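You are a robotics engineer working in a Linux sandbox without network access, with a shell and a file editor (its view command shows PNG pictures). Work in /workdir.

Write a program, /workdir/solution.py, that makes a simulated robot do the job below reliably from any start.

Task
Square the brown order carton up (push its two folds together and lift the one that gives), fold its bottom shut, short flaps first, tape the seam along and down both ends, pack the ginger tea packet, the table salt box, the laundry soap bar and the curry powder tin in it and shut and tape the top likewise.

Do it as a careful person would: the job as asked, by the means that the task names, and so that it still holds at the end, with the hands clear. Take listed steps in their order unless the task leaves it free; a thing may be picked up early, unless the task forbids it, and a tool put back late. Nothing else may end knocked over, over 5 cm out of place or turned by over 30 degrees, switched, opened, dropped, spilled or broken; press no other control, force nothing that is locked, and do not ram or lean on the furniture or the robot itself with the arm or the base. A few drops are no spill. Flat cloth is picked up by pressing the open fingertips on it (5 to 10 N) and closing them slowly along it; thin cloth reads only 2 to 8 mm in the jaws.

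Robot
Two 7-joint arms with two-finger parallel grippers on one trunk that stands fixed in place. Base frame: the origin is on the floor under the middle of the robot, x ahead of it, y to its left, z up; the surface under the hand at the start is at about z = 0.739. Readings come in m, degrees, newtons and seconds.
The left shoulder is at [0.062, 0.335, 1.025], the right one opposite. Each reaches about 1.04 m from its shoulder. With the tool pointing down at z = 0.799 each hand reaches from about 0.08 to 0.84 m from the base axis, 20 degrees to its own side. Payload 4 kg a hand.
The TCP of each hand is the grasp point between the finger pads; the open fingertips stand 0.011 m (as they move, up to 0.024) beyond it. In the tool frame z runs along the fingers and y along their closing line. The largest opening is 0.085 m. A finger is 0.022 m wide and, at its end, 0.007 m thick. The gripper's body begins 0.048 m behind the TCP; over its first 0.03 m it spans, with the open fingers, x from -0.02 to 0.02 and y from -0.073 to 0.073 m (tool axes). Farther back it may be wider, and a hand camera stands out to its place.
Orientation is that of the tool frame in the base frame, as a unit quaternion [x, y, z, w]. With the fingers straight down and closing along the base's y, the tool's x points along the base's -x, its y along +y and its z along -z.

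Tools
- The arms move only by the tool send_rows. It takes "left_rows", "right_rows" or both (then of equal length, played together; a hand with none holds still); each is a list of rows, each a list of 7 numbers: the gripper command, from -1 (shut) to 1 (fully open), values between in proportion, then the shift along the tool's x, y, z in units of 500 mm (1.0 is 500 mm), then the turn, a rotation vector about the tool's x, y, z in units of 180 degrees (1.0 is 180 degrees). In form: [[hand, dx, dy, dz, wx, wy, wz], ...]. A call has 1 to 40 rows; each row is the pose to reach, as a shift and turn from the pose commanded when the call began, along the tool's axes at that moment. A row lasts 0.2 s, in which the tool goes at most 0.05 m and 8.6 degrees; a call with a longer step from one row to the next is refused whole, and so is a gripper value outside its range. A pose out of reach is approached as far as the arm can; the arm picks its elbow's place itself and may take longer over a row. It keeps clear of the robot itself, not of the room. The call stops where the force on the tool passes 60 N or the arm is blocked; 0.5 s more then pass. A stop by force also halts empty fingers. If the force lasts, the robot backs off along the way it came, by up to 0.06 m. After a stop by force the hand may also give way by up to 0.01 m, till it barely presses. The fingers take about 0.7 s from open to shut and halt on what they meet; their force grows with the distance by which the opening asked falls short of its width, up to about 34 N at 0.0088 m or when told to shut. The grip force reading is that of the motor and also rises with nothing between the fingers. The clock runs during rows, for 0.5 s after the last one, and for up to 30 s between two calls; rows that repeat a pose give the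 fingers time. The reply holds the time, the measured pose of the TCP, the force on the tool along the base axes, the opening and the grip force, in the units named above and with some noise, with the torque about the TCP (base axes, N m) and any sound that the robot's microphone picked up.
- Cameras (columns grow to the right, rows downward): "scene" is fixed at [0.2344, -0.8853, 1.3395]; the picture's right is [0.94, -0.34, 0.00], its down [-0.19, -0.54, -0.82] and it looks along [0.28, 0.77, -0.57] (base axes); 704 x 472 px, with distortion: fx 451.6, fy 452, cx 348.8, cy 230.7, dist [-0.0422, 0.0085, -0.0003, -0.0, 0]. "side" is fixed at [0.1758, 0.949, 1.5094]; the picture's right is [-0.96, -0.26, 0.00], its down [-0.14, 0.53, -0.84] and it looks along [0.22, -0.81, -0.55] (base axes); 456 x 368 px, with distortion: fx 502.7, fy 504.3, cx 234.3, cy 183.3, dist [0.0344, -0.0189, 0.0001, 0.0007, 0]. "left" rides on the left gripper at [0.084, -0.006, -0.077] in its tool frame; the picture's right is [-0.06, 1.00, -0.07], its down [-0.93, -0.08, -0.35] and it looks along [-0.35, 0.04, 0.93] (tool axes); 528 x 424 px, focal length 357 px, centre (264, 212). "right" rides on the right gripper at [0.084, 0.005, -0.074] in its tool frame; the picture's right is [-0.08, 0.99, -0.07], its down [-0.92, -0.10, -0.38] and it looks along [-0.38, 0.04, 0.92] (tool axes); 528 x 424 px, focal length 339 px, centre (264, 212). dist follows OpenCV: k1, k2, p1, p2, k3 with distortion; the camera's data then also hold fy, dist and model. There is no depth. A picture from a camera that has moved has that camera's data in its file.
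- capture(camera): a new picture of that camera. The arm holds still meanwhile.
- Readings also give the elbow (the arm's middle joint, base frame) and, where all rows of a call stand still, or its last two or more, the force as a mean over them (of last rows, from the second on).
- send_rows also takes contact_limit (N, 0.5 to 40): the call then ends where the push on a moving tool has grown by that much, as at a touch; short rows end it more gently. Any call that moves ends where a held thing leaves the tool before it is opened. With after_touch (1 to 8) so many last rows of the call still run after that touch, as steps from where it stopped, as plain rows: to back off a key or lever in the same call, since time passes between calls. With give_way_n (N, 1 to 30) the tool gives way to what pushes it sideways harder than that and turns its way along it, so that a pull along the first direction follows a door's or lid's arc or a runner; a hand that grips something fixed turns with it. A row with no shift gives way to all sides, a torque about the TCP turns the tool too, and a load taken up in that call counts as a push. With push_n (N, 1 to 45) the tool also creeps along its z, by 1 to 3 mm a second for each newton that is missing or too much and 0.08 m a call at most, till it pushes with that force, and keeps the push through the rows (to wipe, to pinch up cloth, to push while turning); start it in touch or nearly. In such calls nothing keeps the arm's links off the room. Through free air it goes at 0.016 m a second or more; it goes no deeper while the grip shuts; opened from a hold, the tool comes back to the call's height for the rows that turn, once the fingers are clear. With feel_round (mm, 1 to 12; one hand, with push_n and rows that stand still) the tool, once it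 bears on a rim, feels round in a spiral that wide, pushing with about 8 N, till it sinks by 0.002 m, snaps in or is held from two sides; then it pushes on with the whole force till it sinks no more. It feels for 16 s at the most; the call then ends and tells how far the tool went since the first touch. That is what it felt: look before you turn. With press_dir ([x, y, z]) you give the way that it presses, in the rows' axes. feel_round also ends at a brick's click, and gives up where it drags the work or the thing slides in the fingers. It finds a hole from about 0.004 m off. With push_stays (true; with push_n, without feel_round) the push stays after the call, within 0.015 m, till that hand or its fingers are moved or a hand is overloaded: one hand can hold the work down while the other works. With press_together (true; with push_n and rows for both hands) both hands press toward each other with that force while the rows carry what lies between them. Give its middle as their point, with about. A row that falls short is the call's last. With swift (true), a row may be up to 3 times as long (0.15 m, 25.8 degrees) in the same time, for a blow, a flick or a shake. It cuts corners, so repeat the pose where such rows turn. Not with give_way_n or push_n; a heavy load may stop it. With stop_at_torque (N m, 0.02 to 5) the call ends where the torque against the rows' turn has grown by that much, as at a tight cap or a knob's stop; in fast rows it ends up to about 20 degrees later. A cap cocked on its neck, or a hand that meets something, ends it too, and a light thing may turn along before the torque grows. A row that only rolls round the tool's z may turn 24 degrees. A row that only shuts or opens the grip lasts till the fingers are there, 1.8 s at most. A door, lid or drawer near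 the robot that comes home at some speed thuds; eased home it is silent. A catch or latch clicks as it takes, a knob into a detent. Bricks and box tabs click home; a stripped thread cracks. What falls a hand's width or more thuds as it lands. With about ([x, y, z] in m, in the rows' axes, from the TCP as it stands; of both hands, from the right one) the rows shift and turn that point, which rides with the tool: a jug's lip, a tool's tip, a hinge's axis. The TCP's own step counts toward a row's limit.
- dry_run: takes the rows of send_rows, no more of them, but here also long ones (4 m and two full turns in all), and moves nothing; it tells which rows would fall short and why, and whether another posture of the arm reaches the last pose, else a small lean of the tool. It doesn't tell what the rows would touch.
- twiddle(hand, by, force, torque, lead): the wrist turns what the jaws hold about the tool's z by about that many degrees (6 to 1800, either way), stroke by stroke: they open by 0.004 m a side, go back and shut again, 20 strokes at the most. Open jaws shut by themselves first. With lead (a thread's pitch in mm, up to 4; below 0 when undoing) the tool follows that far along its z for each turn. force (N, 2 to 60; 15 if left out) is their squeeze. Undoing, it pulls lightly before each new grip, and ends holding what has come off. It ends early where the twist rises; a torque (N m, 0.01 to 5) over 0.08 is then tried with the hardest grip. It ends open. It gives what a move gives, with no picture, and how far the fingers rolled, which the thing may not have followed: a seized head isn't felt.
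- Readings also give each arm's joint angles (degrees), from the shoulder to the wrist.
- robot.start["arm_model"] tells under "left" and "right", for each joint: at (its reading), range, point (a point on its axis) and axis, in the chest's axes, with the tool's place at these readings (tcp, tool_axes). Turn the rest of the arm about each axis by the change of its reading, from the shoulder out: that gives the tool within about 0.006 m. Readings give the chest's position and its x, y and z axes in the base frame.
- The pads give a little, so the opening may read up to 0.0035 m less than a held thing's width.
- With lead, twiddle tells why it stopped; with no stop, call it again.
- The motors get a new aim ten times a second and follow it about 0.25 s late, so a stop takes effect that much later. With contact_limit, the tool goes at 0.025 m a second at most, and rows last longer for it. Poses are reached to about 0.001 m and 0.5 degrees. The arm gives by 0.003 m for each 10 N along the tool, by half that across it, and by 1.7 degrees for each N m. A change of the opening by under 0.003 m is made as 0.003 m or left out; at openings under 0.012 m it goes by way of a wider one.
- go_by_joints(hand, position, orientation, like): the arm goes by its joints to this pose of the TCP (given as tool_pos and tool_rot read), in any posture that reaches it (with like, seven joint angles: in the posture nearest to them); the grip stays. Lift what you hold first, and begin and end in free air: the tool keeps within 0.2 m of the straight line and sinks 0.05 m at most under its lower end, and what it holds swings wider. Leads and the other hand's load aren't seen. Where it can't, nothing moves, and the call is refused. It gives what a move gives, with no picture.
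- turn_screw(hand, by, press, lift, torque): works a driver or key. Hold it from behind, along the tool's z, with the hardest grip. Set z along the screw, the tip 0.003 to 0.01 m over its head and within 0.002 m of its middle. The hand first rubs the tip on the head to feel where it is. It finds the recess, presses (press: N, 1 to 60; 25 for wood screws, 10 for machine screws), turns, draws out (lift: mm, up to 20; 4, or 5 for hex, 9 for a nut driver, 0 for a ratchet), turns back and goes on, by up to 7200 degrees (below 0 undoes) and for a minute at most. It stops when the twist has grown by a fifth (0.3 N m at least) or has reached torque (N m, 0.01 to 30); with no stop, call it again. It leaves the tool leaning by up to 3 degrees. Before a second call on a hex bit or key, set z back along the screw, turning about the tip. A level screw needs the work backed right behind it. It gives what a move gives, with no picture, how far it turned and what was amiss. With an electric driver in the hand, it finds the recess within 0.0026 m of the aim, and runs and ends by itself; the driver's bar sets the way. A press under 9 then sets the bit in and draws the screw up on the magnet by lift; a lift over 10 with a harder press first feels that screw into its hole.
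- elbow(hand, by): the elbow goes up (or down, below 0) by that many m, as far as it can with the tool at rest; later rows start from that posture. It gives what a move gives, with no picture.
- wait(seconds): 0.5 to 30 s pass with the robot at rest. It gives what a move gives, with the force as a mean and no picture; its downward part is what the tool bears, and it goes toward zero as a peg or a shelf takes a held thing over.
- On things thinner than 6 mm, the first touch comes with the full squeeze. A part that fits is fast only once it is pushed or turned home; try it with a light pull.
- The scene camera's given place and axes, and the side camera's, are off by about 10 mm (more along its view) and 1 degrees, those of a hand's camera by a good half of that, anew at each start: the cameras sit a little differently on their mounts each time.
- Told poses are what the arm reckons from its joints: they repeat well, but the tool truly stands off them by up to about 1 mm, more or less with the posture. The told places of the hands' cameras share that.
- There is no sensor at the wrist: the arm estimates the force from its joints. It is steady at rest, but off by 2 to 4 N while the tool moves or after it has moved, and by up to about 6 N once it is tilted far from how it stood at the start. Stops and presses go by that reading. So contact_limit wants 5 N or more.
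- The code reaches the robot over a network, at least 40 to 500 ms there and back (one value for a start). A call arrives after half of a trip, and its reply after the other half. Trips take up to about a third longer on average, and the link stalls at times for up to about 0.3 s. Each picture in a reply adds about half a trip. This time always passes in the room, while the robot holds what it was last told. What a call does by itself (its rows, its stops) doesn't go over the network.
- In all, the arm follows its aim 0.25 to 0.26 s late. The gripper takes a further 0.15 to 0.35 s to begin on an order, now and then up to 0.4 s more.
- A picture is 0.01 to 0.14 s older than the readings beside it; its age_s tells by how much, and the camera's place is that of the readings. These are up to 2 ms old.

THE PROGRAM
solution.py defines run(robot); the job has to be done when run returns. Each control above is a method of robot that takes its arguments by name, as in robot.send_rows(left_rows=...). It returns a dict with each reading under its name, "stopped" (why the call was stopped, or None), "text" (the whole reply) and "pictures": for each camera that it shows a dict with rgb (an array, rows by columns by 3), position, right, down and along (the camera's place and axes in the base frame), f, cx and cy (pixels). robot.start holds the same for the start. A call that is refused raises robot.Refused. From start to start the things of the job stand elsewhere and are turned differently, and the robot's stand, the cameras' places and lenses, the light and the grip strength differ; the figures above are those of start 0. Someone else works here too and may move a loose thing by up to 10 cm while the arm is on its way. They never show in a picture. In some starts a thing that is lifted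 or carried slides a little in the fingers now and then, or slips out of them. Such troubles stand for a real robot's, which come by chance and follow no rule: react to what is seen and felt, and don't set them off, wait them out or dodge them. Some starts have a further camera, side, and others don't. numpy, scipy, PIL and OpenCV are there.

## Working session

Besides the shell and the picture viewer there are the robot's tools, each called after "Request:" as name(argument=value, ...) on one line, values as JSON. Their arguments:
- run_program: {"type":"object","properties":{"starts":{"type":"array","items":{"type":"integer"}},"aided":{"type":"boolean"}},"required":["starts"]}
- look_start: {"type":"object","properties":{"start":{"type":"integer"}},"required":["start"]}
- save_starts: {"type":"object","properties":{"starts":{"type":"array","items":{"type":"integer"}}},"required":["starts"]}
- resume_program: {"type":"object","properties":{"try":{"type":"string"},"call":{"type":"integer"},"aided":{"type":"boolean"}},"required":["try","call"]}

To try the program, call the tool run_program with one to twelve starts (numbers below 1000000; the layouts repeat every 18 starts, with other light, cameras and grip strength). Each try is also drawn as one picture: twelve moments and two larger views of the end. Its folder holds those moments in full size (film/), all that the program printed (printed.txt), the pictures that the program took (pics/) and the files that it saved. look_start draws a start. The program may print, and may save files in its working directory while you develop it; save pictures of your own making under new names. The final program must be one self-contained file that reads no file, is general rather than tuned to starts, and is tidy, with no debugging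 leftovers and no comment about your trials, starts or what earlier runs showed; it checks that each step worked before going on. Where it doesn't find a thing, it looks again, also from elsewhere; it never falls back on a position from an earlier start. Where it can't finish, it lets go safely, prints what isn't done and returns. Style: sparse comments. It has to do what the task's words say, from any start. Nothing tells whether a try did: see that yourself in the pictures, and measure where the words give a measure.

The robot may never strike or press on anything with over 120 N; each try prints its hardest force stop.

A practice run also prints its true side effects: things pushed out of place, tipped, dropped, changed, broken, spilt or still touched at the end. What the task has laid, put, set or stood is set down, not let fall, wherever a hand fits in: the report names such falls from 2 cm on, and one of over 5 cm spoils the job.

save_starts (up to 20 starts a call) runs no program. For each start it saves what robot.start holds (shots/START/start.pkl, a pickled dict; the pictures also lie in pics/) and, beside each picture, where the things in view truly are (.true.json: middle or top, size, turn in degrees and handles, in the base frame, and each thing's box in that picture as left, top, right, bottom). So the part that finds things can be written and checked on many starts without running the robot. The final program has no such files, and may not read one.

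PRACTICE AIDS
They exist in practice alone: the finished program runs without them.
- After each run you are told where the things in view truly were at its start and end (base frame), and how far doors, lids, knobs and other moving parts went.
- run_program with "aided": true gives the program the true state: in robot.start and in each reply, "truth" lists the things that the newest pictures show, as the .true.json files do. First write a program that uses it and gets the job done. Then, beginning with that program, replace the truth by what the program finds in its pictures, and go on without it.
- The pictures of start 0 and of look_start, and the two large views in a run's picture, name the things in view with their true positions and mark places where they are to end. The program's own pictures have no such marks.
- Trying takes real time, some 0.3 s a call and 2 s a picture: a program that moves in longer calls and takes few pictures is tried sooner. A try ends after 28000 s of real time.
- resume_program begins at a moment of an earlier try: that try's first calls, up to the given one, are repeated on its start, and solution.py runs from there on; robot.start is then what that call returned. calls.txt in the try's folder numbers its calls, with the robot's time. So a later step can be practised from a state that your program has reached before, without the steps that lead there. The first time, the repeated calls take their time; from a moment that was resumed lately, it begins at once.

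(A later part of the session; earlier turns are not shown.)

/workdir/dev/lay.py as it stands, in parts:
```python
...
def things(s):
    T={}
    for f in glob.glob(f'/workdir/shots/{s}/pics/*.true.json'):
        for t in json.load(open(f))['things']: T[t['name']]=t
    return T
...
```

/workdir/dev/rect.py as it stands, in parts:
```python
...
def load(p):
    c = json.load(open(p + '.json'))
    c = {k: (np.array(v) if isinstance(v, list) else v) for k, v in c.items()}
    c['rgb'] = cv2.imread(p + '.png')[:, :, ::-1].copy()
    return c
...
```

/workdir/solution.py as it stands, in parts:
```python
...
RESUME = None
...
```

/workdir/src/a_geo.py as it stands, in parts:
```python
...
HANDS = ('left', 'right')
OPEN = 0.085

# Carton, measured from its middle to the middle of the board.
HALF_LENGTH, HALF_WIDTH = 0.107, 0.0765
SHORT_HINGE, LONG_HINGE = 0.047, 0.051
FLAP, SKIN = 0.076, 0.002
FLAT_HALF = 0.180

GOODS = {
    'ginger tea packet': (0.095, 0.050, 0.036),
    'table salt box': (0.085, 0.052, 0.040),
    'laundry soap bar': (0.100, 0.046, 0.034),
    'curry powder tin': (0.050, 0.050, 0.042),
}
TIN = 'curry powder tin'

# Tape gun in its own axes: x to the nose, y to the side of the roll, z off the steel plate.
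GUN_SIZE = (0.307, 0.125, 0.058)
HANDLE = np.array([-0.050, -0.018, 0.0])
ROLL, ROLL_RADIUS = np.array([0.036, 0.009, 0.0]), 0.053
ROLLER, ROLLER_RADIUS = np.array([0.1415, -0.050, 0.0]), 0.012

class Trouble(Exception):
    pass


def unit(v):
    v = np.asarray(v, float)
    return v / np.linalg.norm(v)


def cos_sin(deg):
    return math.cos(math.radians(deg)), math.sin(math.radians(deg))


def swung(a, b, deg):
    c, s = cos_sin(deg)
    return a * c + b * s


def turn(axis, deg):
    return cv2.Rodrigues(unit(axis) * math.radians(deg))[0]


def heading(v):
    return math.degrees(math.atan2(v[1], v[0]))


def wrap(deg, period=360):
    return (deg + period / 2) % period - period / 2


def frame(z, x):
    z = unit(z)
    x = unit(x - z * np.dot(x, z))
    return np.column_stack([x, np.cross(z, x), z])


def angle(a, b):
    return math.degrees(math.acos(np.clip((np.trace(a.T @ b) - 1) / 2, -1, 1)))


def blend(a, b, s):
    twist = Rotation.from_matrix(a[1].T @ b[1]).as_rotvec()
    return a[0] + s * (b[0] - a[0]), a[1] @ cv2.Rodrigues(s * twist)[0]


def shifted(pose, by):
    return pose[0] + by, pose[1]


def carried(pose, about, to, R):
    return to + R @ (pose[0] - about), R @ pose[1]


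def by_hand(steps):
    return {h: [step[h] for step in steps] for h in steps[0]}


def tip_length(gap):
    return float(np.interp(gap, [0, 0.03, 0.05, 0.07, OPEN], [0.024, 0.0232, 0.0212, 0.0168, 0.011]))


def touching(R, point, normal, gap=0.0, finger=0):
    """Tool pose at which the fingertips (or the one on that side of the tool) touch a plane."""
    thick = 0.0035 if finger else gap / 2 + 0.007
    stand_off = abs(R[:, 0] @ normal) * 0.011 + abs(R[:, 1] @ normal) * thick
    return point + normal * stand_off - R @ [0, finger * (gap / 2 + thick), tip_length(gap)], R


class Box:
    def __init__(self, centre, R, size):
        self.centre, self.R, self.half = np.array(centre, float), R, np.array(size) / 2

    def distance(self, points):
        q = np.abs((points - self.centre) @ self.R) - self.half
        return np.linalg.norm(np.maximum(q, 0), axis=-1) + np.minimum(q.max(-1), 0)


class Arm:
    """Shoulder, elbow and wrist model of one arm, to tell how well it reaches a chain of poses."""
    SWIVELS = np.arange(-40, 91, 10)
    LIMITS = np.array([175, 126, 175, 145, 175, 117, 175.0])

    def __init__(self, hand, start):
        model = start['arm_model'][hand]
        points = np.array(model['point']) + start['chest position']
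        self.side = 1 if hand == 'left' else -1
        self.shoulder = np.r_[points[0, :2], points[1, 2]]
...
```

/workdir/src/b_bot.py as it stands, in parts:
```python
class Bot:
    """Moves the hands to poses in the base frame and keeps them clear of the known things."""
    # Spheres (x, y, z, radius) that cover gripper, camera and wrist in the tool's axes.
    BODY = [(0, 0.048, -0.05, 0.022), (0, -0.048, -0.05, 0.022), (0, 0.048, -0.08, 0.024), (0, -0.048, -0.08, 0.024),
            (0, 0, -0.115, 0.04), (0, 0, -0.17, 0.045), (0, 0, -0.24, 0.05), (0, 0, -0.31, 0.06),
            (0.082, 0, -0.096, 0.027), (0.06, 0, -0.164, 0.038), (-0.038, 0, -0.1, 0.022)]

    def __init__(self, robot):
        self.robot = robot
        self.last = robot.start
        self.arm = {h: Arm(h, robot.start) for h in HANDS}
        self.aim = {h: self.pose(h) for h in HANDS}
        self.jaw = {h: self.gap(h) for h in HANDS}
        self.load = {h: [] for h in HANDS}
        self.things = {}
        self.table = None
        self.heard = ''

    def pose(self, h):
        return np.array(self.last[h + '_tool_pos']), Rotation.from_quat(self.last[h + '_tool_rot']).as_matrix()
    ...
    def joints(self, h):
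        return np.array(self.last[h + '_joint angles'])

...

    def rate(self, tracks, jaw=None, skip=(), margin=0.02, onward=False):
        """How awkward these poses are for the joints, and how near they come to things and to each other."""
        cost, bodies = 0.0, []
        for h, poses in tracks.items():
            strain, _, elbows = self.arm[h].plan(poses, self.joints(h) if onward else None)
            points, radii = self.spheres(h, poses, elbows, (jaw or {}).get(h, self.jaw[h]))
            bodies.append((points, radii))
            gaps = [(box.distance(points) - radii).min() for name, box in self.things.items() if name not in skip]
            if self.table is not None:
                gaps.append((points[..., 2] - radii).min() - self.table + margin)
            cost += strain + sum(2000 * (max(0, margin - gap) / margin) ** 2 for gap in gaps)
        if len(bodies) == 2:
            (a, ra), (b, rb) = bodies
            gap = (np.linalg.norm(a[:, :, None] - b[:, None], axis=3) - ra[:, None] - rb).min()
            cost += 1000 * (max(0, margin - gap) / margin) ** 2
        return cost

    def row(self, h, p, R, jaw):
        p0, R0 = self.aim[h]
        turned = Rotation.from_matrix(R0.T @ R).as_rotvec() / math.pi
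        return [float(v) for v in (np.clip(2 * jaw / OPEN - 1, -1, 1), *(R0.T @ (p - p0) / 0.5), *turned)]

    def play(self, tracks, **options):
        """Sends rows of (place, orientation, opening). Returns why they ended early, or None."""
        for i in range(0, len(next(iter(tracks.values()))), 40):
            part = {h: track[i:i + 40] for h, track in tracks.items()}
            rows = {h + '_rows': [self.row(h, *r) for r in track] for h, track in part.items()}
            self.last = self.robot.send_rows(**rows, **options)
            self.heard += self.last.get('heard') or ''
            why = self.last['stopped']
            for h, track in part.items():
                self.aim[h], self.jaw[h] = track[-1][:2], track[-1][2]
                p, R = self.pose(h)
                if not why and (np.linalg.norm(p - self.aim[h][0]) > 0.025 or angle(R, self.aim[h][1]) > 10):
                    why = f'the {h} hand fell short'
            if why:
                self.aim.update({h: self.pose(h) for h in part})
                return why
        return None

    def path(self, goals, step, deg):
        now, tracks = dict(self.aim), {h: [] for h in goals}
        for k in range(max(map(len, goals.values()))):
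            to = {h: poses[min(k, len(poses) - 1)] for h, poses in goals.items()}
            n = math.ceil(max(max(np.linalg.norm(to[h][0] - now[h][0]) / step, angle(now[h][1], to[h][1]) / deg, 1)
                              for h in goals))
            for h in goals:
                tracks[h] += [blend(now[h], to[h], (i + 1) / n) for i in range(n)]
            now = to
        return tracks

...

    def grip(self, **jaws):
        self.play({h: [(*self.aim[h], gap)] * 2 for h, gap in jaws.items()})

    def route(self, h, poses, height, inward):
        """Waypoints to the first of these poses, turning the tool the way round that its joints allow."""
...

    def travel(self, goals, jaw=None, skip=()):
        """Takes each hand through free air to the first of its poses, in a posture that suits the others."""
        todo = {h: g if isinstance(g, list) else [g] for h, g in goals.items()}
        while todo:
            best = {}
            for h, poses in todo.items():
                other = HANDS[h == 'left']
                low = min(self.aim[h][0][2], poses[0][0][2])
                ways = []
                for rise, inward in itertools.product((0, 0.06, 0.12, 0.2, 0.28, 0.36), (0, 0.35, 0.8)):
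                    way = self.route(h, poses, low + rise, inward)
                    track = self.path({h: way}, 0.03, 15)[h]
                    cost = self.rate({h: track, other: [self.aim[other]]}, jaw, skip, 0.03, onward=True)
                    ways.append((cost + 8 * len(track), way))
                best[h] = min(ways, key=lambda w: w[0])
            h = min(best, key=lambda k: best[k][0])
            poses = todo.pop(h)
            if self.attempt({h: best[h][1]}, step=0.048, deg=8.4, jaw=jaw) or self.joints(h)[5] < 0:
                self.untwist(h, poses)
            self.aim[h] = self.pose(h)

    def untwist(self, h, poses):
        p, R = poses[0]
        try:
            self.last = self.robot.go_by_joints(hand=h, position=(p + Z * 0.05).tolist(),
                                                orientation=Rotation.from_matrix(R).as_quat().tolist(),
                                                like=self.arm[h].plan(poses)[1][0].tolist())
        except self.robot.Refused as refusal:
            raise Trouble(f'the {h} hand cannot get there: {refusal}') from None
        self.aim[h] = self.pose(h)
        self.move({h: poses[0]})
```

```bash
cd /workdir && python3 - <<'E'
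import re
p='src/a_geo.py'
s=open(p).read()
s=s.replace('''TIN = 'curry powder tin'
''','''TIN = 'curry powder tin'
CARTON, GUN, LEAFLET = 'brown order carton', 'red tape gun', 'carton leaflet'
''')
s=s.replace('FLAT_HALF = 0.180\n','')
s=s.replace('HANDLE = np.array([-0.050, -0.018, 0.0])','HANDLE = np.array([-0.044, -0.018, 0.0])')
old=s[s.index('def touching('):s.index('class Box:')]
s=s.replace(old,'''def touching(R, point, *normals, gap=0.0, finger=0):
    """Tool pose at which the fingertips (or the one on that side of the tool) touch planes through a point."""
    thick = 0.0035 if finger else gap / 2 + 0.007
    stand_off = sum(n * (abs(R[:, 0] @ n) * 0.011 + abs(R[:, 1] @ n) * thick) for n in normals)
    return point + stand_off - R @ [0, finger * (gap / 2 + thick), tip_length(gap)], R


''')
s=s.replace('''class Arm:
''','''class Carton(Box):
    """Axes: along the seam, across it, bottom to top. folds: of the (short, long) flaps at the bottom and the top."""

    def __init__(self, centre, R, corner=90, folds=((0, 0), (0, 0))):
        self.corner, self.folds = corner, folds
        super().__init__(centre, R, 2 * np.abs(self.panels()).max((0, 1)) + 2 * SKIN)

    def but(self, **changes):
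        return Carton(**{'centre': self.centre, 'R': self.R, 'corner': self.corner, 'folds': self.folds, **changes})

    def panels(self):
        length, width = X * HALF_LENGTH, swung(-X, Y, self.corner) * HALF_WIDTH
        quads = []
        for kind, (middle, half, hinge) in enumerate([(length, width, SHORT_HINGE), (width, -length, LONG_HINGE)]):
            inward = unit(np.cross(Z, half))
            spans = [(-Z * hinge, Z * hinge)]
            spans += [(end * hinge, end * hinge + swung(end, inward, fold[kind]) * FLAP)
                      for end, fold in zip((-Z, Z), self.folds)]
            quads += [[middle + a - half, middle + a + half, middle + b + half, middle + b - half] for a, b in spans]
        return np.concatenate([quads, np.array(quads) * [-1, -1, 1]])


class Arm:
''')
s=s.replace('''def by_hand(steps):
    return {h: [step[h] for step in steps] for h in steps[0]}
''','''def by_hand(steps):
    steps = steps if isinstance(steps, list) else [steps]
    return {h: [step[h] for step in steps] for h in steps[0]}


def raised(step, by):
    return {h: shifted(pose, Z * by) for h, pose in step.items()}


def other(hand):
    return HANDS[hand == 'left']
''')
open(p,'w').write(s)

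p='src/b_bot.py'
s=open(p).read()
s=s.replace('''    """Moves the hands to poses in the base frame and keeps them clear of the known things."""''','''    """Moves the hands through steps (a pose for each hand named) and keeps them clear of the known things."""''')
s=s.replace("self.things = {}","self.things = {'trunk': Box((-0.06, 0, 1.1), np.eye(3), (0.08, 0.08, 0.9))}")
s=s.replace("def rate(self, tracks,","def rate(self, steps,").replace("for h, poses in tracks.items():\n            strain","for h, poses in by_hand(steps).items():\n            strain")
old=s[s.index('    def path('):s.index('    def grip(')]
s=s.replace(old,'''    def path(self, steps, pace, deg):
        now, fine = dict(self.aim), []
        for to in steps if isinstance(steps, list) else [steps]:
            n = math.ceil(max(max(np.linalg.norm(to[h][0] - now[h][0]) / pace, angle(now[h][1], to[h][1]) / deg, 1)
                              for h in to))
            fine += [{h: blend(now[h], to[h], (i + 1) / n) for h in to} for i in range(n)]
            now = to
        return fine

    def attempt(self, steps, pace=0.03, deg=8.0, hold=0, jaw=None, **options):
        jaw = {**self.jaw, **(jaw or {})}
        return self.play({h: [(*pose, jaw[h]) for pose in track + track[-1:] * hold]
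                          for h, track in by_hand(self.path(steps, pace, deg)).items()}, **options)

    def move(self, steps, **how):
        why = self.attempt(steps, **how)
        if why:
            raise Trouble(why)

''')
old=s[s.index('    def travel('):s.index('    def untwist(')]
s=s.replace(old,'''    def travel(self, steps, jaw=None, skip=()):
        """Takes the hands through free air to the first step, in postures that suit the later ones."""
        todo = by_hand(steps)
        while todo:
            ways = []
            for (h, poses), rise, inward in itertools.product(todo.items(), (0, 0.06, 0.12, 0.2, 0.3), (0, 0.35, 0.8)):
                low = min(self.aim[h][0][2], poses[0][0][2])
                way = [{h: pose} for pose in self.route(h, poses, low + rise, inward)]
                fine = [{**self.aim, **step} for step in self.path(way, 0.03, 15)]
                ways.append((self.rate(fine, jaw, skip, 0.03, onward=True) + 8 * len(fine), h, way))
            _, h, way = min(ways, key=lambda w: w[0])
            poses = todo.pop(h)
            if self.attempt(way, pace=0.048, deg=8.4, jaw=jaw) or self.joints(h)[5] < 0:
                self.untwist(h, poses)
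            self.settle(h, poses[0])

    def settle(self, h, goal):
        """After a stop the robot's aim is only roughly known; in free air the reading tells it."""
        if h in self.adrift:
            self.adrift.discard(h)
            self.aim[h] = self.pose(h)
            self.move({h: goal})

''')
s=s.replace("        self.heard = ''\n","        self.heard = ''\n        self.adrift = set()\n")
s=s.replace("                self.aim.update({h: self.pose(h) for h in part})\n","                self.aim.update({h: self.pose(h) for h in part})\n                self.adrift.update(part)\n")
s=s.replace('''    def row(self''','''    def best(self, motion, *options, jaw=None, skip=(CARTON,)):
        """The least awkward motion (a list of phases, each a list of steps) among all combinations of the options."""
        return min((motion(*choice) for choice in itertools.product(*options)),
                   key=lambda phases: self.rate(sum(phases, []), jaw, skip))

    def row(self''')
open(p,'w').write(s)
E
cat > src/d_job.py <<'E'


class Job:
    def __init__(self, robot):
        self.bot = Bot(robot)
        self.eyes = Eyes(self.bot)
        self.things = self.bot.things
        self.station = self.seam = None
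        self.stacks = {1: [], -1: []}

    def steps(self):
        return [('find the things', self.survey),
                ('make room for the carton', self.make_room),
                ('square the carton up', self.square),
                ('turn it bottom up', self.upend),
                ('line it up for the tape', self.line_up),
                ('fold the bottom shut', self.shut),
                ('tape the bottom', self.tape),
                ('turn it upright', self.turn_over),
                ('spread the top flaps', self.spread),
                ('pack the goods', self.pack),
                ('fold the top shut', self.shut),
                ('tape the top', self.tape)]

    def survey(self):
        self.eyes.survey()

    def spots(self, room):
        """Places on the table with that much room to its edges, the leaflet and the tape gun."""
        grid = np.array([(x, y, self.bot.table + 0.02)
                         for x in np.arange(0.3, 0.75, 0.01) for y in np.arange(-0.4, 0.5, 0.01)])
        edge, leaflet, gun = room
        lack = (np.maximum(0, edge - self.eyes.to_edge(grid))
                + np.maximum(0, leaflet - self.things[LEAFLET].distance(grid))
                + np.maximum(0, gun - self.things[GUN].distance(grid)))
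        return grid[lack <= lack.min() + 0.001]

    def make_room(self):
        spots = self.spots((0.145, 0.22, 0.18))
        crowd = sum(self.things[name].distance(spots) < ELBOW_ROOM for name in GOODS)
        off = np.linalg.norm(spots[:, :2] - HANDY, axis=1) / 0.1
        self.station = spots[(off ** 3 + 1.5 * crowd).argmin()]

        def strain(deg):
            tops = [np.r_[self.station[:2], self.bot.table + height] for height in (0.105, 0.18)]
            return sum(self.bot.rate(sum(self.taping(top, swung(X, Y, deg), GUN_GRASP, 25), []), SHUT, (CARTON, *GOODS))
                       for top in tops)

        self.seam = swung(X, Y, min(range(170, 226, 5), key=strain))

    def square(self):
        bot, flat = self.bot, self.eyes.find(CARTON)
        left, _, back = flat.R.T
        middle = np.r_[flat.centre[:2], bot.table]
        wall = 2 * HALF_WIDTH

        def motion(tilt, camera):
            up = swung(Z, -back, tilt)

            def at(corner, apart=0.0, clear=0.014, away=0.0):
                foot = middle + left * np.interp(corner, [20, 90], [HALF_WIDTH, 0])
                lean = np.interp(corner, [25, 80], [2, 27])
                R = frame(-swung(up, left, lean), left)
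                prop = touching(R, foot + left * (HALF_LENGTH + apart + away) + Z * (0.0015 + away), left, Z)
                reach = np.interp(corner, [2, 25, 90], [wall - 0.001, wall - 0.003, wall - 0.014])
                edge = (foot - left * (HALF_LENGTH + apart) + Z * 0.002
                        + swung(-left, Z, corner) * reach + swung(-left, Z, corner - 90) * 0.003)
                rise = bot.table + 0.005 + wall * cos_sin(corner)[1] + clear - edge[2]
                R = frame(-swung(up, -left, math.degrees(math.asin(rise / OPEN))), back * camera)
                outer = -np.sign(R[:, 1] @ left)
                return {'left': prop, 'right': touching(R, edge - Z * 0.002, -left, Z, gap=OPEN, finger=outer)}

            ready = at(2, 0.008)
            return ([raised(ready, 0.08)], [ready], [at(2, -0.005)],
                    [at(c, np.interp(c, [15, 50], [-0.005, 0.002])) for c in range(5, 86, 5)]
                    + [at(88, 0.002, -0.003)],
                    [at(88, 0.002, -0.003, 0.15)],
                    [at(c, 0.002, -0.003, 0.15) for c in range(92, 133, 4)],
                    [at(c, 0.002, -0.002, 0.15) for c in range(126, 77, -8)] + [at(72, 0.01, 0.02, 0.15)])

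        jaw = {'left': 0, 'right': OPEN}
        phases = above, ready, push, lift, leave, crease, ease = bot.best(motion, (0, 12, 24), (1, -1), jaw=jaw)
        bot.travel(sum(phases, []), jaw)
        bot.move(ready, pace=0.015)
        bot.move(push, pace=0.003, hold=2)
        bot.move(lift, pace=0.01)
        bot.move(leave)
        bot.move(crease, pace=0.012, hold=14)
        bot.move(ease)
        bot.move(raised(ease[-1], 0.05))
        self.things[CARTON] = flat.but(centre=middle + Z * (HALF_WIDTH + SKIN) - left * 0.016, corner=78)

    def tumble(self, axis, facing, rolls):
        """Clamps the carton between both hands and gives it a quarter turn about one of its level axes."""
        bot, carton = self.bot, self.eyes.find(CARTON)
        side = carton.R[:, axis] * np.sign(carton.R[1, axis])
        ahead = np.cross(side, Z)
        half = (HALF_LENGTH, HALF_WIDTH)[axis] + SKIN
        yaw = turn(Z, wrap(facing - heading(side)))
        after = carton.but(R=yaw @ turn(side, 90) @ carton.R, corner=90)
        corners = after.panels().reshape(-1, 3)

        def place(roll, lift):
            R = yaw @ turn(side, roll)
            return np.r_[self.station[:2], bot.table + lift - (corners @ (R @ carton.R)[2]).min()], R

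        def motion(roll, slope):
            up = swung(Z, ahead, roll)

            def clamp(apart):
                return {h: touching(frame(-swung(n, up, slope), up if slope < 45 else -up),
                                    carton.centre + n * (half + apart), n, gap=OPEN)
                        for h, n in zip(HANDS, (side, -side))}

            def moved(apart, to, R):
                return {h: carried(pose, carton.centre, to, R) for h, pose in clamp(apart).items()}

            free = moved(0.025, *place(90, 0.002))
            return ([raised(clamp(0.05), 0.08), clamp(0.03)], [clamp(-CLAMP)],
                    [raised(clamp(-CLAMP), 0.025)] + [moved(-CLAMP, *place(r, 0.025)) for r in range(0, 91, 10)],
                    [moved(-CLAMP, *place(90, 0.001)), free], [raised(moved(0.05, *place(90, 0)), 0.08)])

        phases = near, close, carry, release, leave = bot.best(motion, rolls, (30, 40, 55), jaw=WIDE)
        bot.travel(sum(phases, []), WIDE)
        bot.move(near)
        bot.move(close, pace=0.005, hold=2)
        bot.move(carry, pace=0.015, deg=5)
        bot.move(release, pace=0.005)
        bot.move(leave)
        self.things[CARTON] = after.but(centre=place(90, 0)[0])

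    def upend(self):
        self.tumble(0, 90, (-70, -55, -42))

    def turn_over(self):
        facing = heading(self.seam) - 90
        self.tumble(1, facing, (-55, -45, -35, -20))
        self.tumble(1, facing, (-70, -55, -45, -35))

    def line_up(self):
        """Pinches both short flaps and turns the carton, held square, till its seam runs the way the tape will."""
        bot, carton = self.bot, self.eyes.find(CARTON)
        end = carton.R[:, 0] * np.sign(carton.R[1, 0])
        wall = carton.R @ swung(-X, Y, carton.corner)
        skew = wrap(heading(carton.R[:, 1]) - heading(wall))
        goal = np.r_[self.station[:2], carton.centre[2]]
        jaw = dict.fromkeys(HANDS, 0.035)

        def motion(yaw, left_camera, right_camera, left_lean, right_lean):
            def at(s):
                step = {}
                for h, n, camera, lean in (('left', end, left_camera, left_lean),
                                           ('right', -end, right_camera, right_lean)):
                    R = turn(Z, s * (yaw + skew)) @ frame(-swung(Z, wall, lean), wall * camera)
                    tip = (carton.centre + s * (goal - carton.centre) + turn(Z, s * yaw) @ n * HALF_LENGTH
                           + Z * (SHORT_HINGE + FLAP - 0.028))
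                    step[h] = tip - R[:, 2] * tip_length(0), R
                return step

            return ([raised(at(0), 0.06), at(0)], [raised(at(s), 0.006) for s in np.linspace(0, 1, 13)] + [at(1)],
                    [raised(at(1), 0.06)])

        yaw = wrap(heading(self.seam) - heading(end))
        phases = near, carry, leave = bot.best(motion, (yaw, wrap(yaw + 180)), (1, -1), (1, -1), (-20, 0, 20),
                                               (-20, 0, 20), jaw=jaw)
        bot.travel(sum(phases, []), jaw)
        bot.move(near, pace=0.015)
        bot.grip(left=0, right=0)
        bot.move(carry, pace=0.015, deg=5)
        bot.grip(**jaw)
        bot.move(leave)
        turned = carry[-1]['left'][1] @ near[-1]['left'][1].T @ turn(Z, -skew)
        self.things[CARTON] = carton.but(centre=goal, R=turned @ carton.R, corner=90)

    def stance(self, carton):
        """The way that the tape runs along the standing carton, and the way to the robot's left across it."""
        seam = carton.R[:, 0] * np.sign(carton.R[:, 0] @ self.seam)
        return seam, np.cross(seam, Z)

    def shut(self):
        bot, carton = self.bot, self.eyes.find(CARTON)
        seam, left = self.stance(carton)
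        side = {'left': left, 'right': -left}

        def short(R, out, fold, reach, aside, **fingers):
            hinge = carton.centre + out * HALF_LENGTH + Z * SHORT_HINGE + aside
            return on_flap(R, hinge, out, fold, reach, **fingers)

        def long(R, h, fold, reach=0.058, along=0.0):
            hinge = carton.centre + side[h] * HALF_WIDTH + Z * LONG_HINGE + seam * along
            return on_flap(R, hinge, side[h], fold, reach)

        def short_motion(holder, end, camera, lean, veer):
            helper, out = other(holder), seam * end
            held = frame(-swung(Z, side[holder], lean), side[holder] * camera)
            outer = np.sign(held[:, 1] @ out)
            leaning = frame(-swung(Z, swung(-out, side[helper], veer), 35), -out)

            def at(first, second):
                return {helper: short(leaning, -out, first, np.interp(first, [0, 55], [0.055, 0.03]), 0),
                        holder: short(held, out, second, 0.058, side[holder] * 0.012, gap=OPEN, finger=outer)}

            folding = [at(min(96, max(fold, 1.5 * fold)), fold) for fold in [*range(-16, 90, 8), 94]]
            gone = {**folding[-1], helper: shifted(folding[-1][helper], Z * 0.12 - out * 0.09)}
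            return [raised(at(-25, -25), 0.07), at(-25, -25)], folding, [gone]

        def long_motion(h, lean, camera, last):
            R = frame(-swung(Z, side[h], lean), side[h] * camera)
            along = 0.05 if h == 'left' else -0.02
            start = shifted(long(R, h, 0, along=along), side[h] * 0.085 - Z * 0.012)
            folding = [long(R, h, fold, along=along) for fold in np.linspace(0, last, 10)]
            return tuple([{**bot.aim, h: pose} for pose in phase]
                         for phase in ([shifted(start, Z * 0.06), start], folding))

        plans = {h: bot.best(short_motion, (h,), (1, -1), (1, -1), (0, 10), (0, 25), jaw={h: OPEN, other(h): 0})
                 for h in HANDS}
        holder = min(HANDS, key=lambda h: bot.rate(sum(plans[h], []), {h: OPEN, other(h): 0}, (CARTON,)))
        helper = other(holder)
        near, folding, gone = plans[holder]
        bot.travel(sum(plans[holder], []), {holder: OPEN, helper: 0})
        bot.move(near)
        bot.move(folding, pace=0.012, hold=10)
        bot.move(gone)

        near, first = bot.best(long_motion, (helper,), (35, 45), (1, -1), (62,))
        bot.travel(only(helper, near + first))
        bot.move(near)
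        bot.move(first, pace=0.012, hold=8)
        R = first[-1][helper][1]
        along = 0.05 if helper == 'left' else -0.02
        lifted = shifted(bot.aim[holder], Z * 0.13)
        bot.move({holder: lifted}, pace=0.015)
        bot.move([{helper: long(R, helper, fold, along=along)} for fold in (70, 80, 90)]
                 + [{helper: shifted(long(R, helper, 90, along=along), -Z * 0.004)}], pace=0.01, hold=2)

        near, second = bot.best(long_motion, (holder,), (25, 35), (1, -1), (90,), jaw=SHUT)
        bot.move({holder: shifted(lifted, side[holder] * 0.1)}, jaw=SHUT)
        bot.travel(only(holder, near + second))
        bot.move(near)
        bot.move(second + [{**second[-1], holder: shifted(second[-1][holder], -Z * 0.004)}], pace=0.012, hold=10)

        top = carton.centre + Z * (LONG_HINGE + SKIN)
        hold = self.taping(top, seam, GUN_GRASP, 25)[0][0]['left']
        bot.move([{'left': shifted(bot.aim['left'], Z * 0.005)}, {'left': shifted(hold, Z * (HOLD_DOWN + 0.001))},
                  {'left': hold}], pace=0.006, deg=4, hold=2)
        bot.move({'right': shifted(bot.aim['right'], Z * 0.08 - left * 0.05)}, pace=0.015)
        end = int(carton.R[2, 2] > 0)
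        self.things[CARTON] = carton.but(folds=[(90, 90) if k == end else f for k, f in enumerate(carton.folds)])

    def taping(self, top, seam, grasp, lean):
        """The left hand holds the flaps down; the right one rolls the gun up one end, along, and down the other."""
        left = np.cross(seam, Z)
        R = frame(-swung(Z, left, lean), left)
        edge = left * -0.011 * cos_sin(lean)[0] - Z * HOLD_DOWN
        on_seam = touching(R, top + seam * 0.05 + left * 0.004 + edge, Z)
        beside = touching(R, top + seam * 0.02 + left * 0.064 + edge, Z)
        end = HALF_LENGTH + SKIN
        wall, lid = ROLLER_RADIUS - WALL_PRESS, ROLLER_RADIUS - TOP_PRESS

        def at(hold, s, z, tilt):
            nose = -swung(Z, seam, tilt)
            G = frame(-left, nose)
            return {'left': hold, 'right': carried(grasp, ROLLER, top + seam * s + Z * z, G)}

        def corner(hold, sign, tilt, degs):
            return [at(hold, sign * (end + wall * cos_sin(d)[0]), lid * cos_sin(d)[1], tilt) for d in degs]

        pause = -0.07, lid, 8
        return ([at(on_seam, -end - 0.04, 0.04, 5), at(on_seam, -end - 0.035, -TAB, 5)],
                [at(on_seam, -end - wall, -TAB, 5)],
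                corner(on_seam, -1, 5, (0, 30, 60, 90)) + [at(on_seam, *pause)],
                [at(pose, *pause) for pose in (shifted(on_seam, Z * 0.02), shifted(beside, Z * 0.02), beside)],
                corner(beside, 1, 50, (90, 60, 30, 0)) + [at(beside, end + wall, -TAB, 50)],
                [at(beside, end + wall + 0.005, -TAB, 25)],
                [at(beside, end + 0.04, -TAB, 30), at(beside, end + 0.05, 0.04, 30)])

    def tape(self):
        bot, carton = self.bot, self.things[CARTON]
        seam, left = self.stance(carton)
        gun = self.eyes.find(GUN, ['right'])
        take = {'right': carried(GUN_GRASP, 0, gun.centre, gun.R)}
        phases = self.taping(carton.centre + Z * (LONG_HINGE + SKIN), seam, GUN_GRASP, 25)
        bot.travel([raised(take, 0.08), take], {'right': 0.05})
        bot.move(take, pace=0.015)
        bot.grip(right=0)
        bot.move(raised(take, 0.08), pace=0.015, hold=2)
        bot.load['right'] = [(*(GUN_GRASP[1].T @ (np.array(p) - GUN_GRASP[0])), r) for *p, r in GUN_SPHERES]
        near, stick, start, swap, along, cut, leave = phases
        bot.travel(only('right', sum(phases, [])), skip=(GUN,))
        bot.move(near, pace=0.02, hold=2)
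        bot.move(stick, pace=0.005, hold=3)
        bot.move(start, pace=0.008, deg=3, hold=2)
        bot.move(swap, pace=0.015, hold=2)
        bot.move(along, pace=0.008, deg=3, hold=2)
        bot.move(cut, pace=0.008, deg=3, hold=2)
        bot.move(leave, pace=0.015)
        bot.move({'left': shifted(bot.aim['left'], Z * 0.08 + left * 0.05)}, pace=0.015)
        bot.travel([raised(take, 0.06), take], skip=(GUN,))
        bot.move(take, pace=0.008, hold=2)
        bot.grip(right=0.05)
        bot.load['right'] = []
        bot.move(raised(take, 0.1))

    def spread(self):
        """Bends the long top flaps outward, so that a hand with its camera fits in."""
        bot, carton = self.bot, self.eyes.find(CARTON)
        seam, left = self.stance(carton)

        def motion(lean):
            def at(fold):
                return {h: on_flap(frame(-swung(Z, out, lean), out), carton.centre + out * HALF_WIDTH + Z * LONG_HINGE,
                                   -out, fold, 0.06) for h, out in zip(HANDS, (left, -left))}

            return ([raised(at(-12), 0.06), at(-12)], [at(fold) for fold in range(0, 81, 10)],
                    [at(fold) for fold in range(70, 19, -10)] + [raised(at(20), 0.06)])

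        phases = near, bend, leave = bot.best(motion, (20, 30), jaw=SHUT)
        bot.travel(sum(phases, []), SHUT)
        bot.move(near)
        bot.move(bend, pace=0.012, hold=12)
        bot.move(leave)
        self.things[CARTON] = carton.but(folds=(carton.folds[0], (0, -45)))

    def transfer(self, name, foot, headings, lift, skip=()):
        bot, good = self.bot, self.eyes.find(name, ['left'])
        width = 2 * good.half[1]
        goal = foot + Z * good.half[2]
        jaw = dict.fromkeys(HANDS, width + 0.016)

        def motion(h, twist, lean, facing):
            camera = turn(Z, twist) @ good.R[:, 0]
            R = frame(-swung(Z, -camera, lean), camera)
            take = {h: (good.centre + Z * (good.half[2] - 0.021) - R[:, 2] * tip_length(width), R)}
            put = {h: carried(take[h], good.centre, goal, turn(Z, facing - heading(camera)))}
            return [raised(take, 0.07), take], [raised(put, lift), put]

        twists = range(0, 360, 30 if name == TIN else 180)
        taking, putting = bot.best(motion, HANDS, twists, (0, 5, 10), headings, jaw=jaw, skip=(name, *skip))
        h, = taking[0]
        self.eyes.park(other(h))
        bot.travel(taking, jaw)
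        bot.move(taking, pace=0.012)
        bot.grip(**{h: width - 0.003})
        bot.move(taking[0], pace=0.015, hold=2)
        bot.load[h] = [(x, 0, 0.02, 0.032) for x in (-0.03, 0, 0.03)]
        bot.travel(putting, skip=(name,))
        bot.move(raised(putting[1], 0.01), pace=0.015)
        bot.move(putting[1], pace=0.004, hold=2)
        bot.grip(**{h: width + 0.007})
        bot.load[h] = []
        bot.move(putting[0], pace=0.015)
        self.things[name] = Box(goal, putting[1][h][1] @ taking[1][h][1].T @ good.R, 2 * good.half)

    def pack(self):
        for k, name in enumerate(GOODS):
            carton = self.things[CARTON] if k else self.eyes.find(CARTON)
            seam, left = self.stance(carton)
            end = (1, -1, -1, 1)[k]
            height = 0.008 + sum(self.stacks[end])
            foot = np.r_[(carton.centre + seam * end * 0.039)[:2], self.bot.table + height]
            self.transfer(name, foot, (heading(left), heading(-left)), 0.21 - height, (CARTON,))
            self.stacks[end].append(2 * self.things.pop(name).half[2])


def run(robot):
    job = Job(robot)
    for name, step in job.steps():
        step()
E
python3 - <<'E'
p='/workdir/src/a_geo.py'
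s=open(p).read()
s=s.replace('''class Box:
''','''def on_flap(R, hinge, out, fold, reach, **fingers):
    """Tool pose that holds an upright flap folded that far, away from the side `out`."""
    normal = swung(out, Z, fold)
    return touching(R, hinge + swung(Z, -out, fold) * reach + normal * SKIN, normal, **fingers)


GUN_GRASP = HANDLE, frame(swung(X, -Z, 100), X)


class Box:
''')
s=s.replace('''def other(hand):''','''def only(hand, steps):
    return [{hand: step[hand]} for step in steps]


def other(hand):''')
s=s.replace("OPEN = 0.085\n","OPEN = 0.085\nWIDE, SHUT = dict.fromkeys(HANDS, OPEN), dict.fromkeys(HANDS, 0.0)\n")
s=s.replace('''

class Trouble''','''GUN_SPHERES = [(0.036, 0.009, 0, 0.056), (0.13, -0.04, 0, 0.03), (0.09, -0.03, 0, 0.035), (-0.135, -0.018, 0, 0.022),
               (-0.09, -0.018, 0, 0.022)]

HANDY = np.array([0.47, -0.12])     # where both hands work best
ELBOW_ROOM = 0.17
TAB = 0.06                          # tape down each end
# How far the hands aim past a surface; the give of the arms turns that into a push.
CLAMP, HOLD_DOWN, WALL_PRESS, TOP_PRESS = 0.005, 0.007, 0.008, 0.004


class Trouble''',1)
open(p,'w').write(s)
E
cat > dev/stub.py <<'E'


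class Eyes:
    def __init__(self, bot):
        self.bot, self.things = bot, bot.things
        self.mount = {}
        for h in HANDS:
            p, R = bot.pose(h)
            shot = bot.robot.start['pictures'][h]
            self.mount[h] = R.T @ (shot['position'] - p), R.T @ np.column_stack([shot[k] for k in ('right', 'down', 'along')])

    def viewpoint(self, h, target, distance, slant, veer, roll):
        away = swung(X, Y, heading(target - self.bot.arm[h].shoulder) + veer)
        along = swung(-Z, away, slant)
        place, axes = self.mount[h]
        R = turn(along, roll) @ frame(along, np.cross(Z, away)) @ axes.T
        return target - along * distance - R @ place, R

    def view(self, h, target, distance, slants=(0, 15, 30, 45), rolls=(-60, 0, 60)):
        bot = self.bot
        poses = [self.viewpoint(h, target, distance, *o) for o in itertools.product(slants, (-30, 0, 30), rolls)]
        pose = min(poses, key=lambda p: bot.rate({**bot.aim, h: p}, margin=0.06) + 0.2 * angle(p[1], bot.aim[h][1]))
        bot.travel({h: pose})
        return self.shoot(h)

    def shoot(self, h):
        return self.bot.robot.capture(camera=h)

    def park(self, h):
        target = np.array([0.55, 0.15 if h == 'left' else -0.47, 0.74])
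        pose = self.viewpoint(h, target, 0.6, 15, 0, 0)
        if np.linalg.norm(pose[0] - self.bot.aim[h][0]) > 0.01:
            self.bot.travel({h: pose})

    def to_edge(self, points):
        return (points - self.flat.centre) @ X + 0.126 + max(0.02, self.flat.centre[0] - 0.53)

    def learn(self, reply, names):
        T = truth(reply)
        for n in names:
            if n == CARTON:
                c = carton_truth(T)
                if c is not None:
                    old = self.things.get(CARTON)
                    R = c.R
                    k = np.abs(R[2]).argmax()
                    up = R[:, k] * np.sign(R[2, k])
                    R = Rotation.align_vectors([Z], [up])[0].as_matrix() @ R
                    self.things[n] = Carton(c.centre, R, c.corner, old.folds if old else c.folds)
                    if old: print('   carton off belief by', (c.centre - old.centre) * 1000, round(angle(c.R, old.R), 1), 'corner', c.corner)
            elif n in T:
                t = T[n]
                self.things[n] = Box(t['centre'], turn(Z, t['yaw']), t['size'])
        return T

    def survey(self):
        T = {}
        for h in HANDS:
            self.park(h)
        for h in ('scene',) + HANDS:
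            T.update(self.learn(self.shoot(h), [CARTON, GUN, LEAFLET, *GOODS]))
        self.bot.table = T[CARTON]['foot_top_z'][0]
        self.flat = self.things[CARTON]
        for h in HANDS:
            for roll in (-65, 65):
                self.learn(self.view(h, self.flat.centre, 0.42, rolls=(roll,)), [GUN, LEAFLET])
            self.park(h)

    def find(self, name, hands=HANDS):
        thing = self.things[name]
        for h in hands[-1:]:
            if len(hands) == 2:
                self.park(other(h))
            reply = self.view(h, thing.centre, {CARTON: 0.42, GUN: 0.36}.get(name, 0.24))
        self.learn(reply, [name])
        return self.things[name]
E
cat > dev/hook.py <<'E'


import pickle, base64, sys, traceback, time
np.set_printoptions(precision=3, suppress=True, linewidth=200)


def truth(rep):
    t = rep.get('truth')
    if t is None:
        return {}
    if isinstance(t, dict):
        t = t.get('things', t)
    if isinstance(t, dict):
        out = {}
        for v in t.values():
            for a in (v['things'] if isinstance(v, dict) else v):
                out[a['name']] = a
        return out
    return {a['name']: a for a in t}


def carton_truth(T):
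    k = 'brown order carton '
    if any(k + n + ' wall' not in T for n in ('right', 'back', 'left')):
        print('   no carton truth', [n[len(k):] for n in T if n.startswith(k)])
        return None
    FR, BR, BL = (np.array(T[k + n + ' wall']['pivot']) for n in ('right', 'back', 'left'))
    R = frame(-unit(T[k + 'back wall']['axis']), BL - BR)
    c = (np.array(T[k + 'right wall']['centre']) + T[k + 'left wall']['centre']) / 2
    return Carton(c, R, T[k + 'right wall']['now'])


def brief(T):
    s = ''
    for n, t in T.items():
        if n.startswith('brown') and 'now' in t:
            short = ''.join(w[0] for w in n.split()[3:])
            s += f"{short}:{t['now']:.0f} " * (abs(t['now']) > 2.5 and short not in ('bw', 'lw'))
    if CARTON in T: s += f"{T[CARTON]['centre']} y{T[CARTON]['yaw']} t{T[CARTON]['tilt']}"
    return s


class Spy:
    def __init__(self, robot, calls=0):
        self.robot, self.calls, self.start, self.Refused = robot, calls, robot.start, robot.Refused

    def __getattr__(self, name):
        def call(**k):
            r = getattr(self.robot, name)(**k)
            self.calls += 1
            st = traceback.extract_stack()[:-1]
            f = [f for f in st if f.name in Job.__dict__][-1:] or st[-1:]
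            where = f"{f[0].name}:{SOURCE[f[0].lineno - 1].strip()[:34]}"
            if name == 'capture':
                T = truth(r)
                pickle.dump(T, open(f'truth_{self.calls:03d}.pkl', 'wb'))
                print(self.calls, 'shot', k['camera'], brief(T))
            else:
                s = ''
                for h in HANDS:
                    if h + '_rows' in k or k.get('hand') == h:
                        F = r.get(h + '_mean force') or r[h + '_wrist_force']
                        s += f" |{h[0]} F{np.round(F).astype(int)} gap{r[h + '_finger_gap'] * 1000:.0f} g{r[h + '_grip_force']:.0f}"
                        if 'travel' in where or r['stopped']: s += f" q{np.round(r[h + '_joint angles']).astype(int)}"
                print(self.calls, f"{r['t']:.0f}s", where, name * (name != 'send_rows'), s, r['stopped'] or '', r.get('heard') or '')
                if WATCH and f[0].name in WATCH and name == 'send_rows' and 'travel' not in where and 'find' not in where:
                    self.capture(camera=WATCH[0])
            return r
        return call


class Keep(pickle.Pickler):
    def persistent_id(self, o):
        if isinstance(o, Spy): return 'robot'
        if isinstance(o, type) and globals().get(o.__name__) is o: return o.__name__


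def run(robot):
    import io
    spy = Spy(robot)
    first = 0
    if RESUME:
        u = pickle.Unpickler(io.BytesIO(base64.b64decode(RESUME)))
        u.persistent_load = lambda k: spy if k == 'robot' else globals()[k]
        spy.calls, first, job = u.load()
    else:
        job = Job(spy)
    for i, (name, step) in list(enumerate(job.steps()))[first:LAST + 1] + [(LAST + 1, ('end', lambda: 0))]:
        with open(f'state_{i}_{spy.calls}.pkl', 'wb') as f:
            Keep(f).dump((spy.calls, i, job))
        print('=====', i, name, 'call', spy.calls, 'cpu', round(time.process_time()))
        try:
            step()
        except Exception:
            print(traceback.format_exc()[-900:])
            break
    spy.capture(camera='scene')


_best = Bot.best
def best(self, motion, *options, jaw=None, skip=(CARTON,)):
    r = sorted((round(self.rate(sum(motion(*c), []), jaw, skip)), i, c) for i, c in enumerate(itertools.product(*options)))
    print('   best', motion.__qualname__.split('.')[1], motion.__name__, [(a, tuple(round(float(x)) if not isinstance(x, str) else x for x in c)) for a, _, c in r[:3]])
    return motion(*r[0][2])
Bot.best = best
E
cat > mk.py <<'E'
#!/usr/bin/env python3
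# mk.py [-r RUN[:START]:STAGE] [-l LAST] [-w cam,stage,...] [-v] [-f] [extra files]   (-v real vision, -f final)
import sys, base64, glob
a = sys.argv[1:]
resume, last, watch, eyes, final, out = None, 99, [], 'dev/stub.py', False, 'solution.py'
while a and a[0].startswith('-'):
    k = a.pop(0)
    if k == '-r':
        run, stage = a.pop(0).split(':')
        f = glob.glob(f'/workdir/runs/{int(run):03d}_*/**/state_{stage}_*.pkl', recursive=True)[0]
        resume = base64.b64encode(open(f, 'rb').read())
        print('resume', f)
    if k == '-l': last = int(a.pop(0))
    if k == '-w': watch = a.pop(0).split(',')
    if k == '-v': eyes = 'src/c_eyes.py'
    if k == '-f': final, eyes = True, 'src/c_eyes.py'
    if k == '-o': out = a.pop(0)
s = ''.join(open('/workdir/' + f).read() for f in ['src/a_geo.py', 'src/b_bot.py', eyes, 'src/d_job.py'])
if not final:
    src = s.split('\n')
    s += f'\nRESUME = {resume!r}\nLAST = {last}\nWATCH = {watch!r}\nSOURCE = {src!r} + [""] * 999\n' + open('/workdir/dev/hook.py').read()
    s += ''.join(open('/workdir/' + f).read() for f in a)
open('/workdir/' + out, 'w').write(s)
E
chmod +x mk.py; ./mk.py -l 4 -w scene,square,tumble,line_up && python3 -c "import solution"
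```

```text
(no output)
```

Request:
run_program(starts=[0], aided=true)

```text
start 0: the program ran to its end; ended at 2 s after 3 calls; force stops 0; side effects: none; picture: runs/025_start0/film.png
truly, at the start (base frame, m): brown order carton middle [0.46, -0.254, 0.74], turned -91.0 degrees; ginger tea packet middle [0.32, 0.086, 0.757], turned -19.0 degrees; brown order carton inside top [0.416, -0.253, 0.817], turned -91.0 degrees; table salt box middle [0.578, 0.218, 0.759], turned 7.0 degrees; laundry soap bar middle [0.47, -0.008, 0.756], turned -162.0 degrees; curry powder tin middle [0.416, 0.238, 0.76], turned 12.0 degrees; brown order carton left wall middle [0.461, -0.224, 0.747], turned to 2.0 degrees (shut 90.0, open 0.0); brown order carton left top flap middle [0.546, -0.226, 0.747], turned to 0.0 degrees (shut 90.0, open 0.0); brown order carton front top flap middle [0.549, -0.257, 0.74], turned to 0.0 degrees (shut 90.0, open 0.0); brown order carton left bottom flap middle [0.376, -0.222, 0.747], turned to 0.0 degrees (shut 90.0, open 0.0); brown order carton front bottom flap middle [0.371, -0.252, 0.74], turned to 0.0 degrees (shut 90.0, open 0.0); brown order carton back wall middle [0.456, -0.404, 0.75], turned to 178.0 degrees (shut 90.0, open 0.0); brown order carton back top flap middle [0.545, -0.407, 0.75], turned to 0.0 degrees (shut 90.0, open 0.0); brown order carton back bottom flap middle [0.367, -0.402, 0.75], turned to 0.0 degrees (shut 90.0, open 0.0); brown order carton right wall middle [0.456, -0.435, 0.743], turned to 2.0 degrees (shut 90.0, open 0.0); brown order carton right bottom flap middle [0.371, -0.432, 0.743], turned to -0.0 degrees (shut 90.0, open 0.0)
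truly, at the end (base frame, m): brown order carton middle [0.46, -0.254, 0.74], turned -91.0 degrees; ginger tea packet middle [0.32, 0.086, 0.757], turned -19.0 degrees; brown order carton inside top [0.416, -0.253, 0.817], turned -91.0 degrees; table salt box middle [0.578, 0.218, 0.759], turned 7.0 degrees; laundry soap bar middle [0.47, -0.008, 0.756], turned -162.0 degrees; curry powder tin middle [0.416, 0.238, 0.76], turned 12.0 degrees; brown order carton left wall middle [0.461, -0.224, 0.747], turned to 2.0 degrees (shut 90.0, open 0.0); brown order carton left top flap middle [0.546, -0.226, 0.747], turned to 0.0 degrees (shut 90.0, open 0.0); brown order carton front top flap middle [0.549, -0.257, 0.74], turned to 0.0 degrees (shut 90.0, open 0.0); brown order carton left bottom flap middle [0.376, -0.222, 0.747], turned to 0.0 degrees (shut 90.0, open 0.0); brown order carton front bottom flap middle [0.371, -0.252, 0.74], turned to 0.0 degrees (shut 90.0, open 0.0); brown order carton back wall middle [0.456, -0.404, 0.75], turned to 178.0 degrees (shut 90.0, open 0.0); brown order carton back top flap middle [0.545, -0.407, 0.75], turned to 0.0 degrees (shut 90.0, open 0.0); brown order carton back bottom flap middle [0.367, -0.402, 0.75], turned to 0.0 degrees (shut 90.0, open 0.0); brown order carton right wall middle [0.456, -0.435, 0.743], turned to 2.0 degrees (shut 90.0, open 0.0); brown order carton right bottom flap middle [0.371, -0.432, 0.743], turned to -0.0 degrees (shut 90.0, open 0.0)
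truly, parts that move: brown order carton left wall turns from 90 (shut) to 0 (open) degrees: 2 at the start, 2 to 2 on the way, 2 at the end; brown order carton left top flap turns from 90 (shut) to 0 (open) degrees: 0 at the start, 0 to 0 on the way, 0 at the end; brown order carton front top flap turns from 90 (shut) to 0 (open) degrees: 0 at the start, 0 to 0 on the way, 0 at the end; brown order carton left bottom flap turns from 90 (shut) to 0 (open) degrees: 0 at the start, 0 to 0 on the way, 0 at the end; brown order carton front bottom flap turns from 90 (shut) to 0 (open) degrees: 0 at the start, 0 to 0 on the way, 0 at the end; brown order carton back wall turns from 90 (shut) to 0 (open) degrees: 178 at the start, 178 to 178 on the way, 178 at the end; brown order carton back top flap turns from 90 (shut) to 0 (open) degrees: 0 at the start, 0 to 0 on the way, 0 at the end; brown order carton back bottom flap turns from 90 (shut) to 0 (open) degrees: 0 at the start, 0 to 0 on the way, 0 at the end
===== 0 find the things call 0 cpu 0
1 2s survey:self.park(h)   |l F[-2  0  2] gap85 g0  
Traceback (most recent call last):
  File "solution.py", line 927, in run
    step()
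    ~~~~^^
  File "solution.py", line 487, in survey
    self.eyes.survey()
    ~~~~~~~~~~~~~~~~^^
  File "solution.py", line 444, in survey
    self.park(h)
    ~~~~~~~~~^^^
  File "solution.py", line 418, in park
    self.bot.travel({h: pose})
    ~~~~~~~~~~~~~~~^^^^^^^^^^^
  File "solution.py", line 366, in travel
    self.untwist(h, poses)
    ~~~~~~~~~~~~^^^^^^^^^^
  File "solution.py", line 383, in untwist
    raise Trouble(f'the {h} hand cannot get there: {refusal}') from None
<run_path>.Trouble: the left hand cannot get there: it found no way there; nothing moved

2 shot scene [0.46, -0.254, 0.74] y-91.0 t0
```

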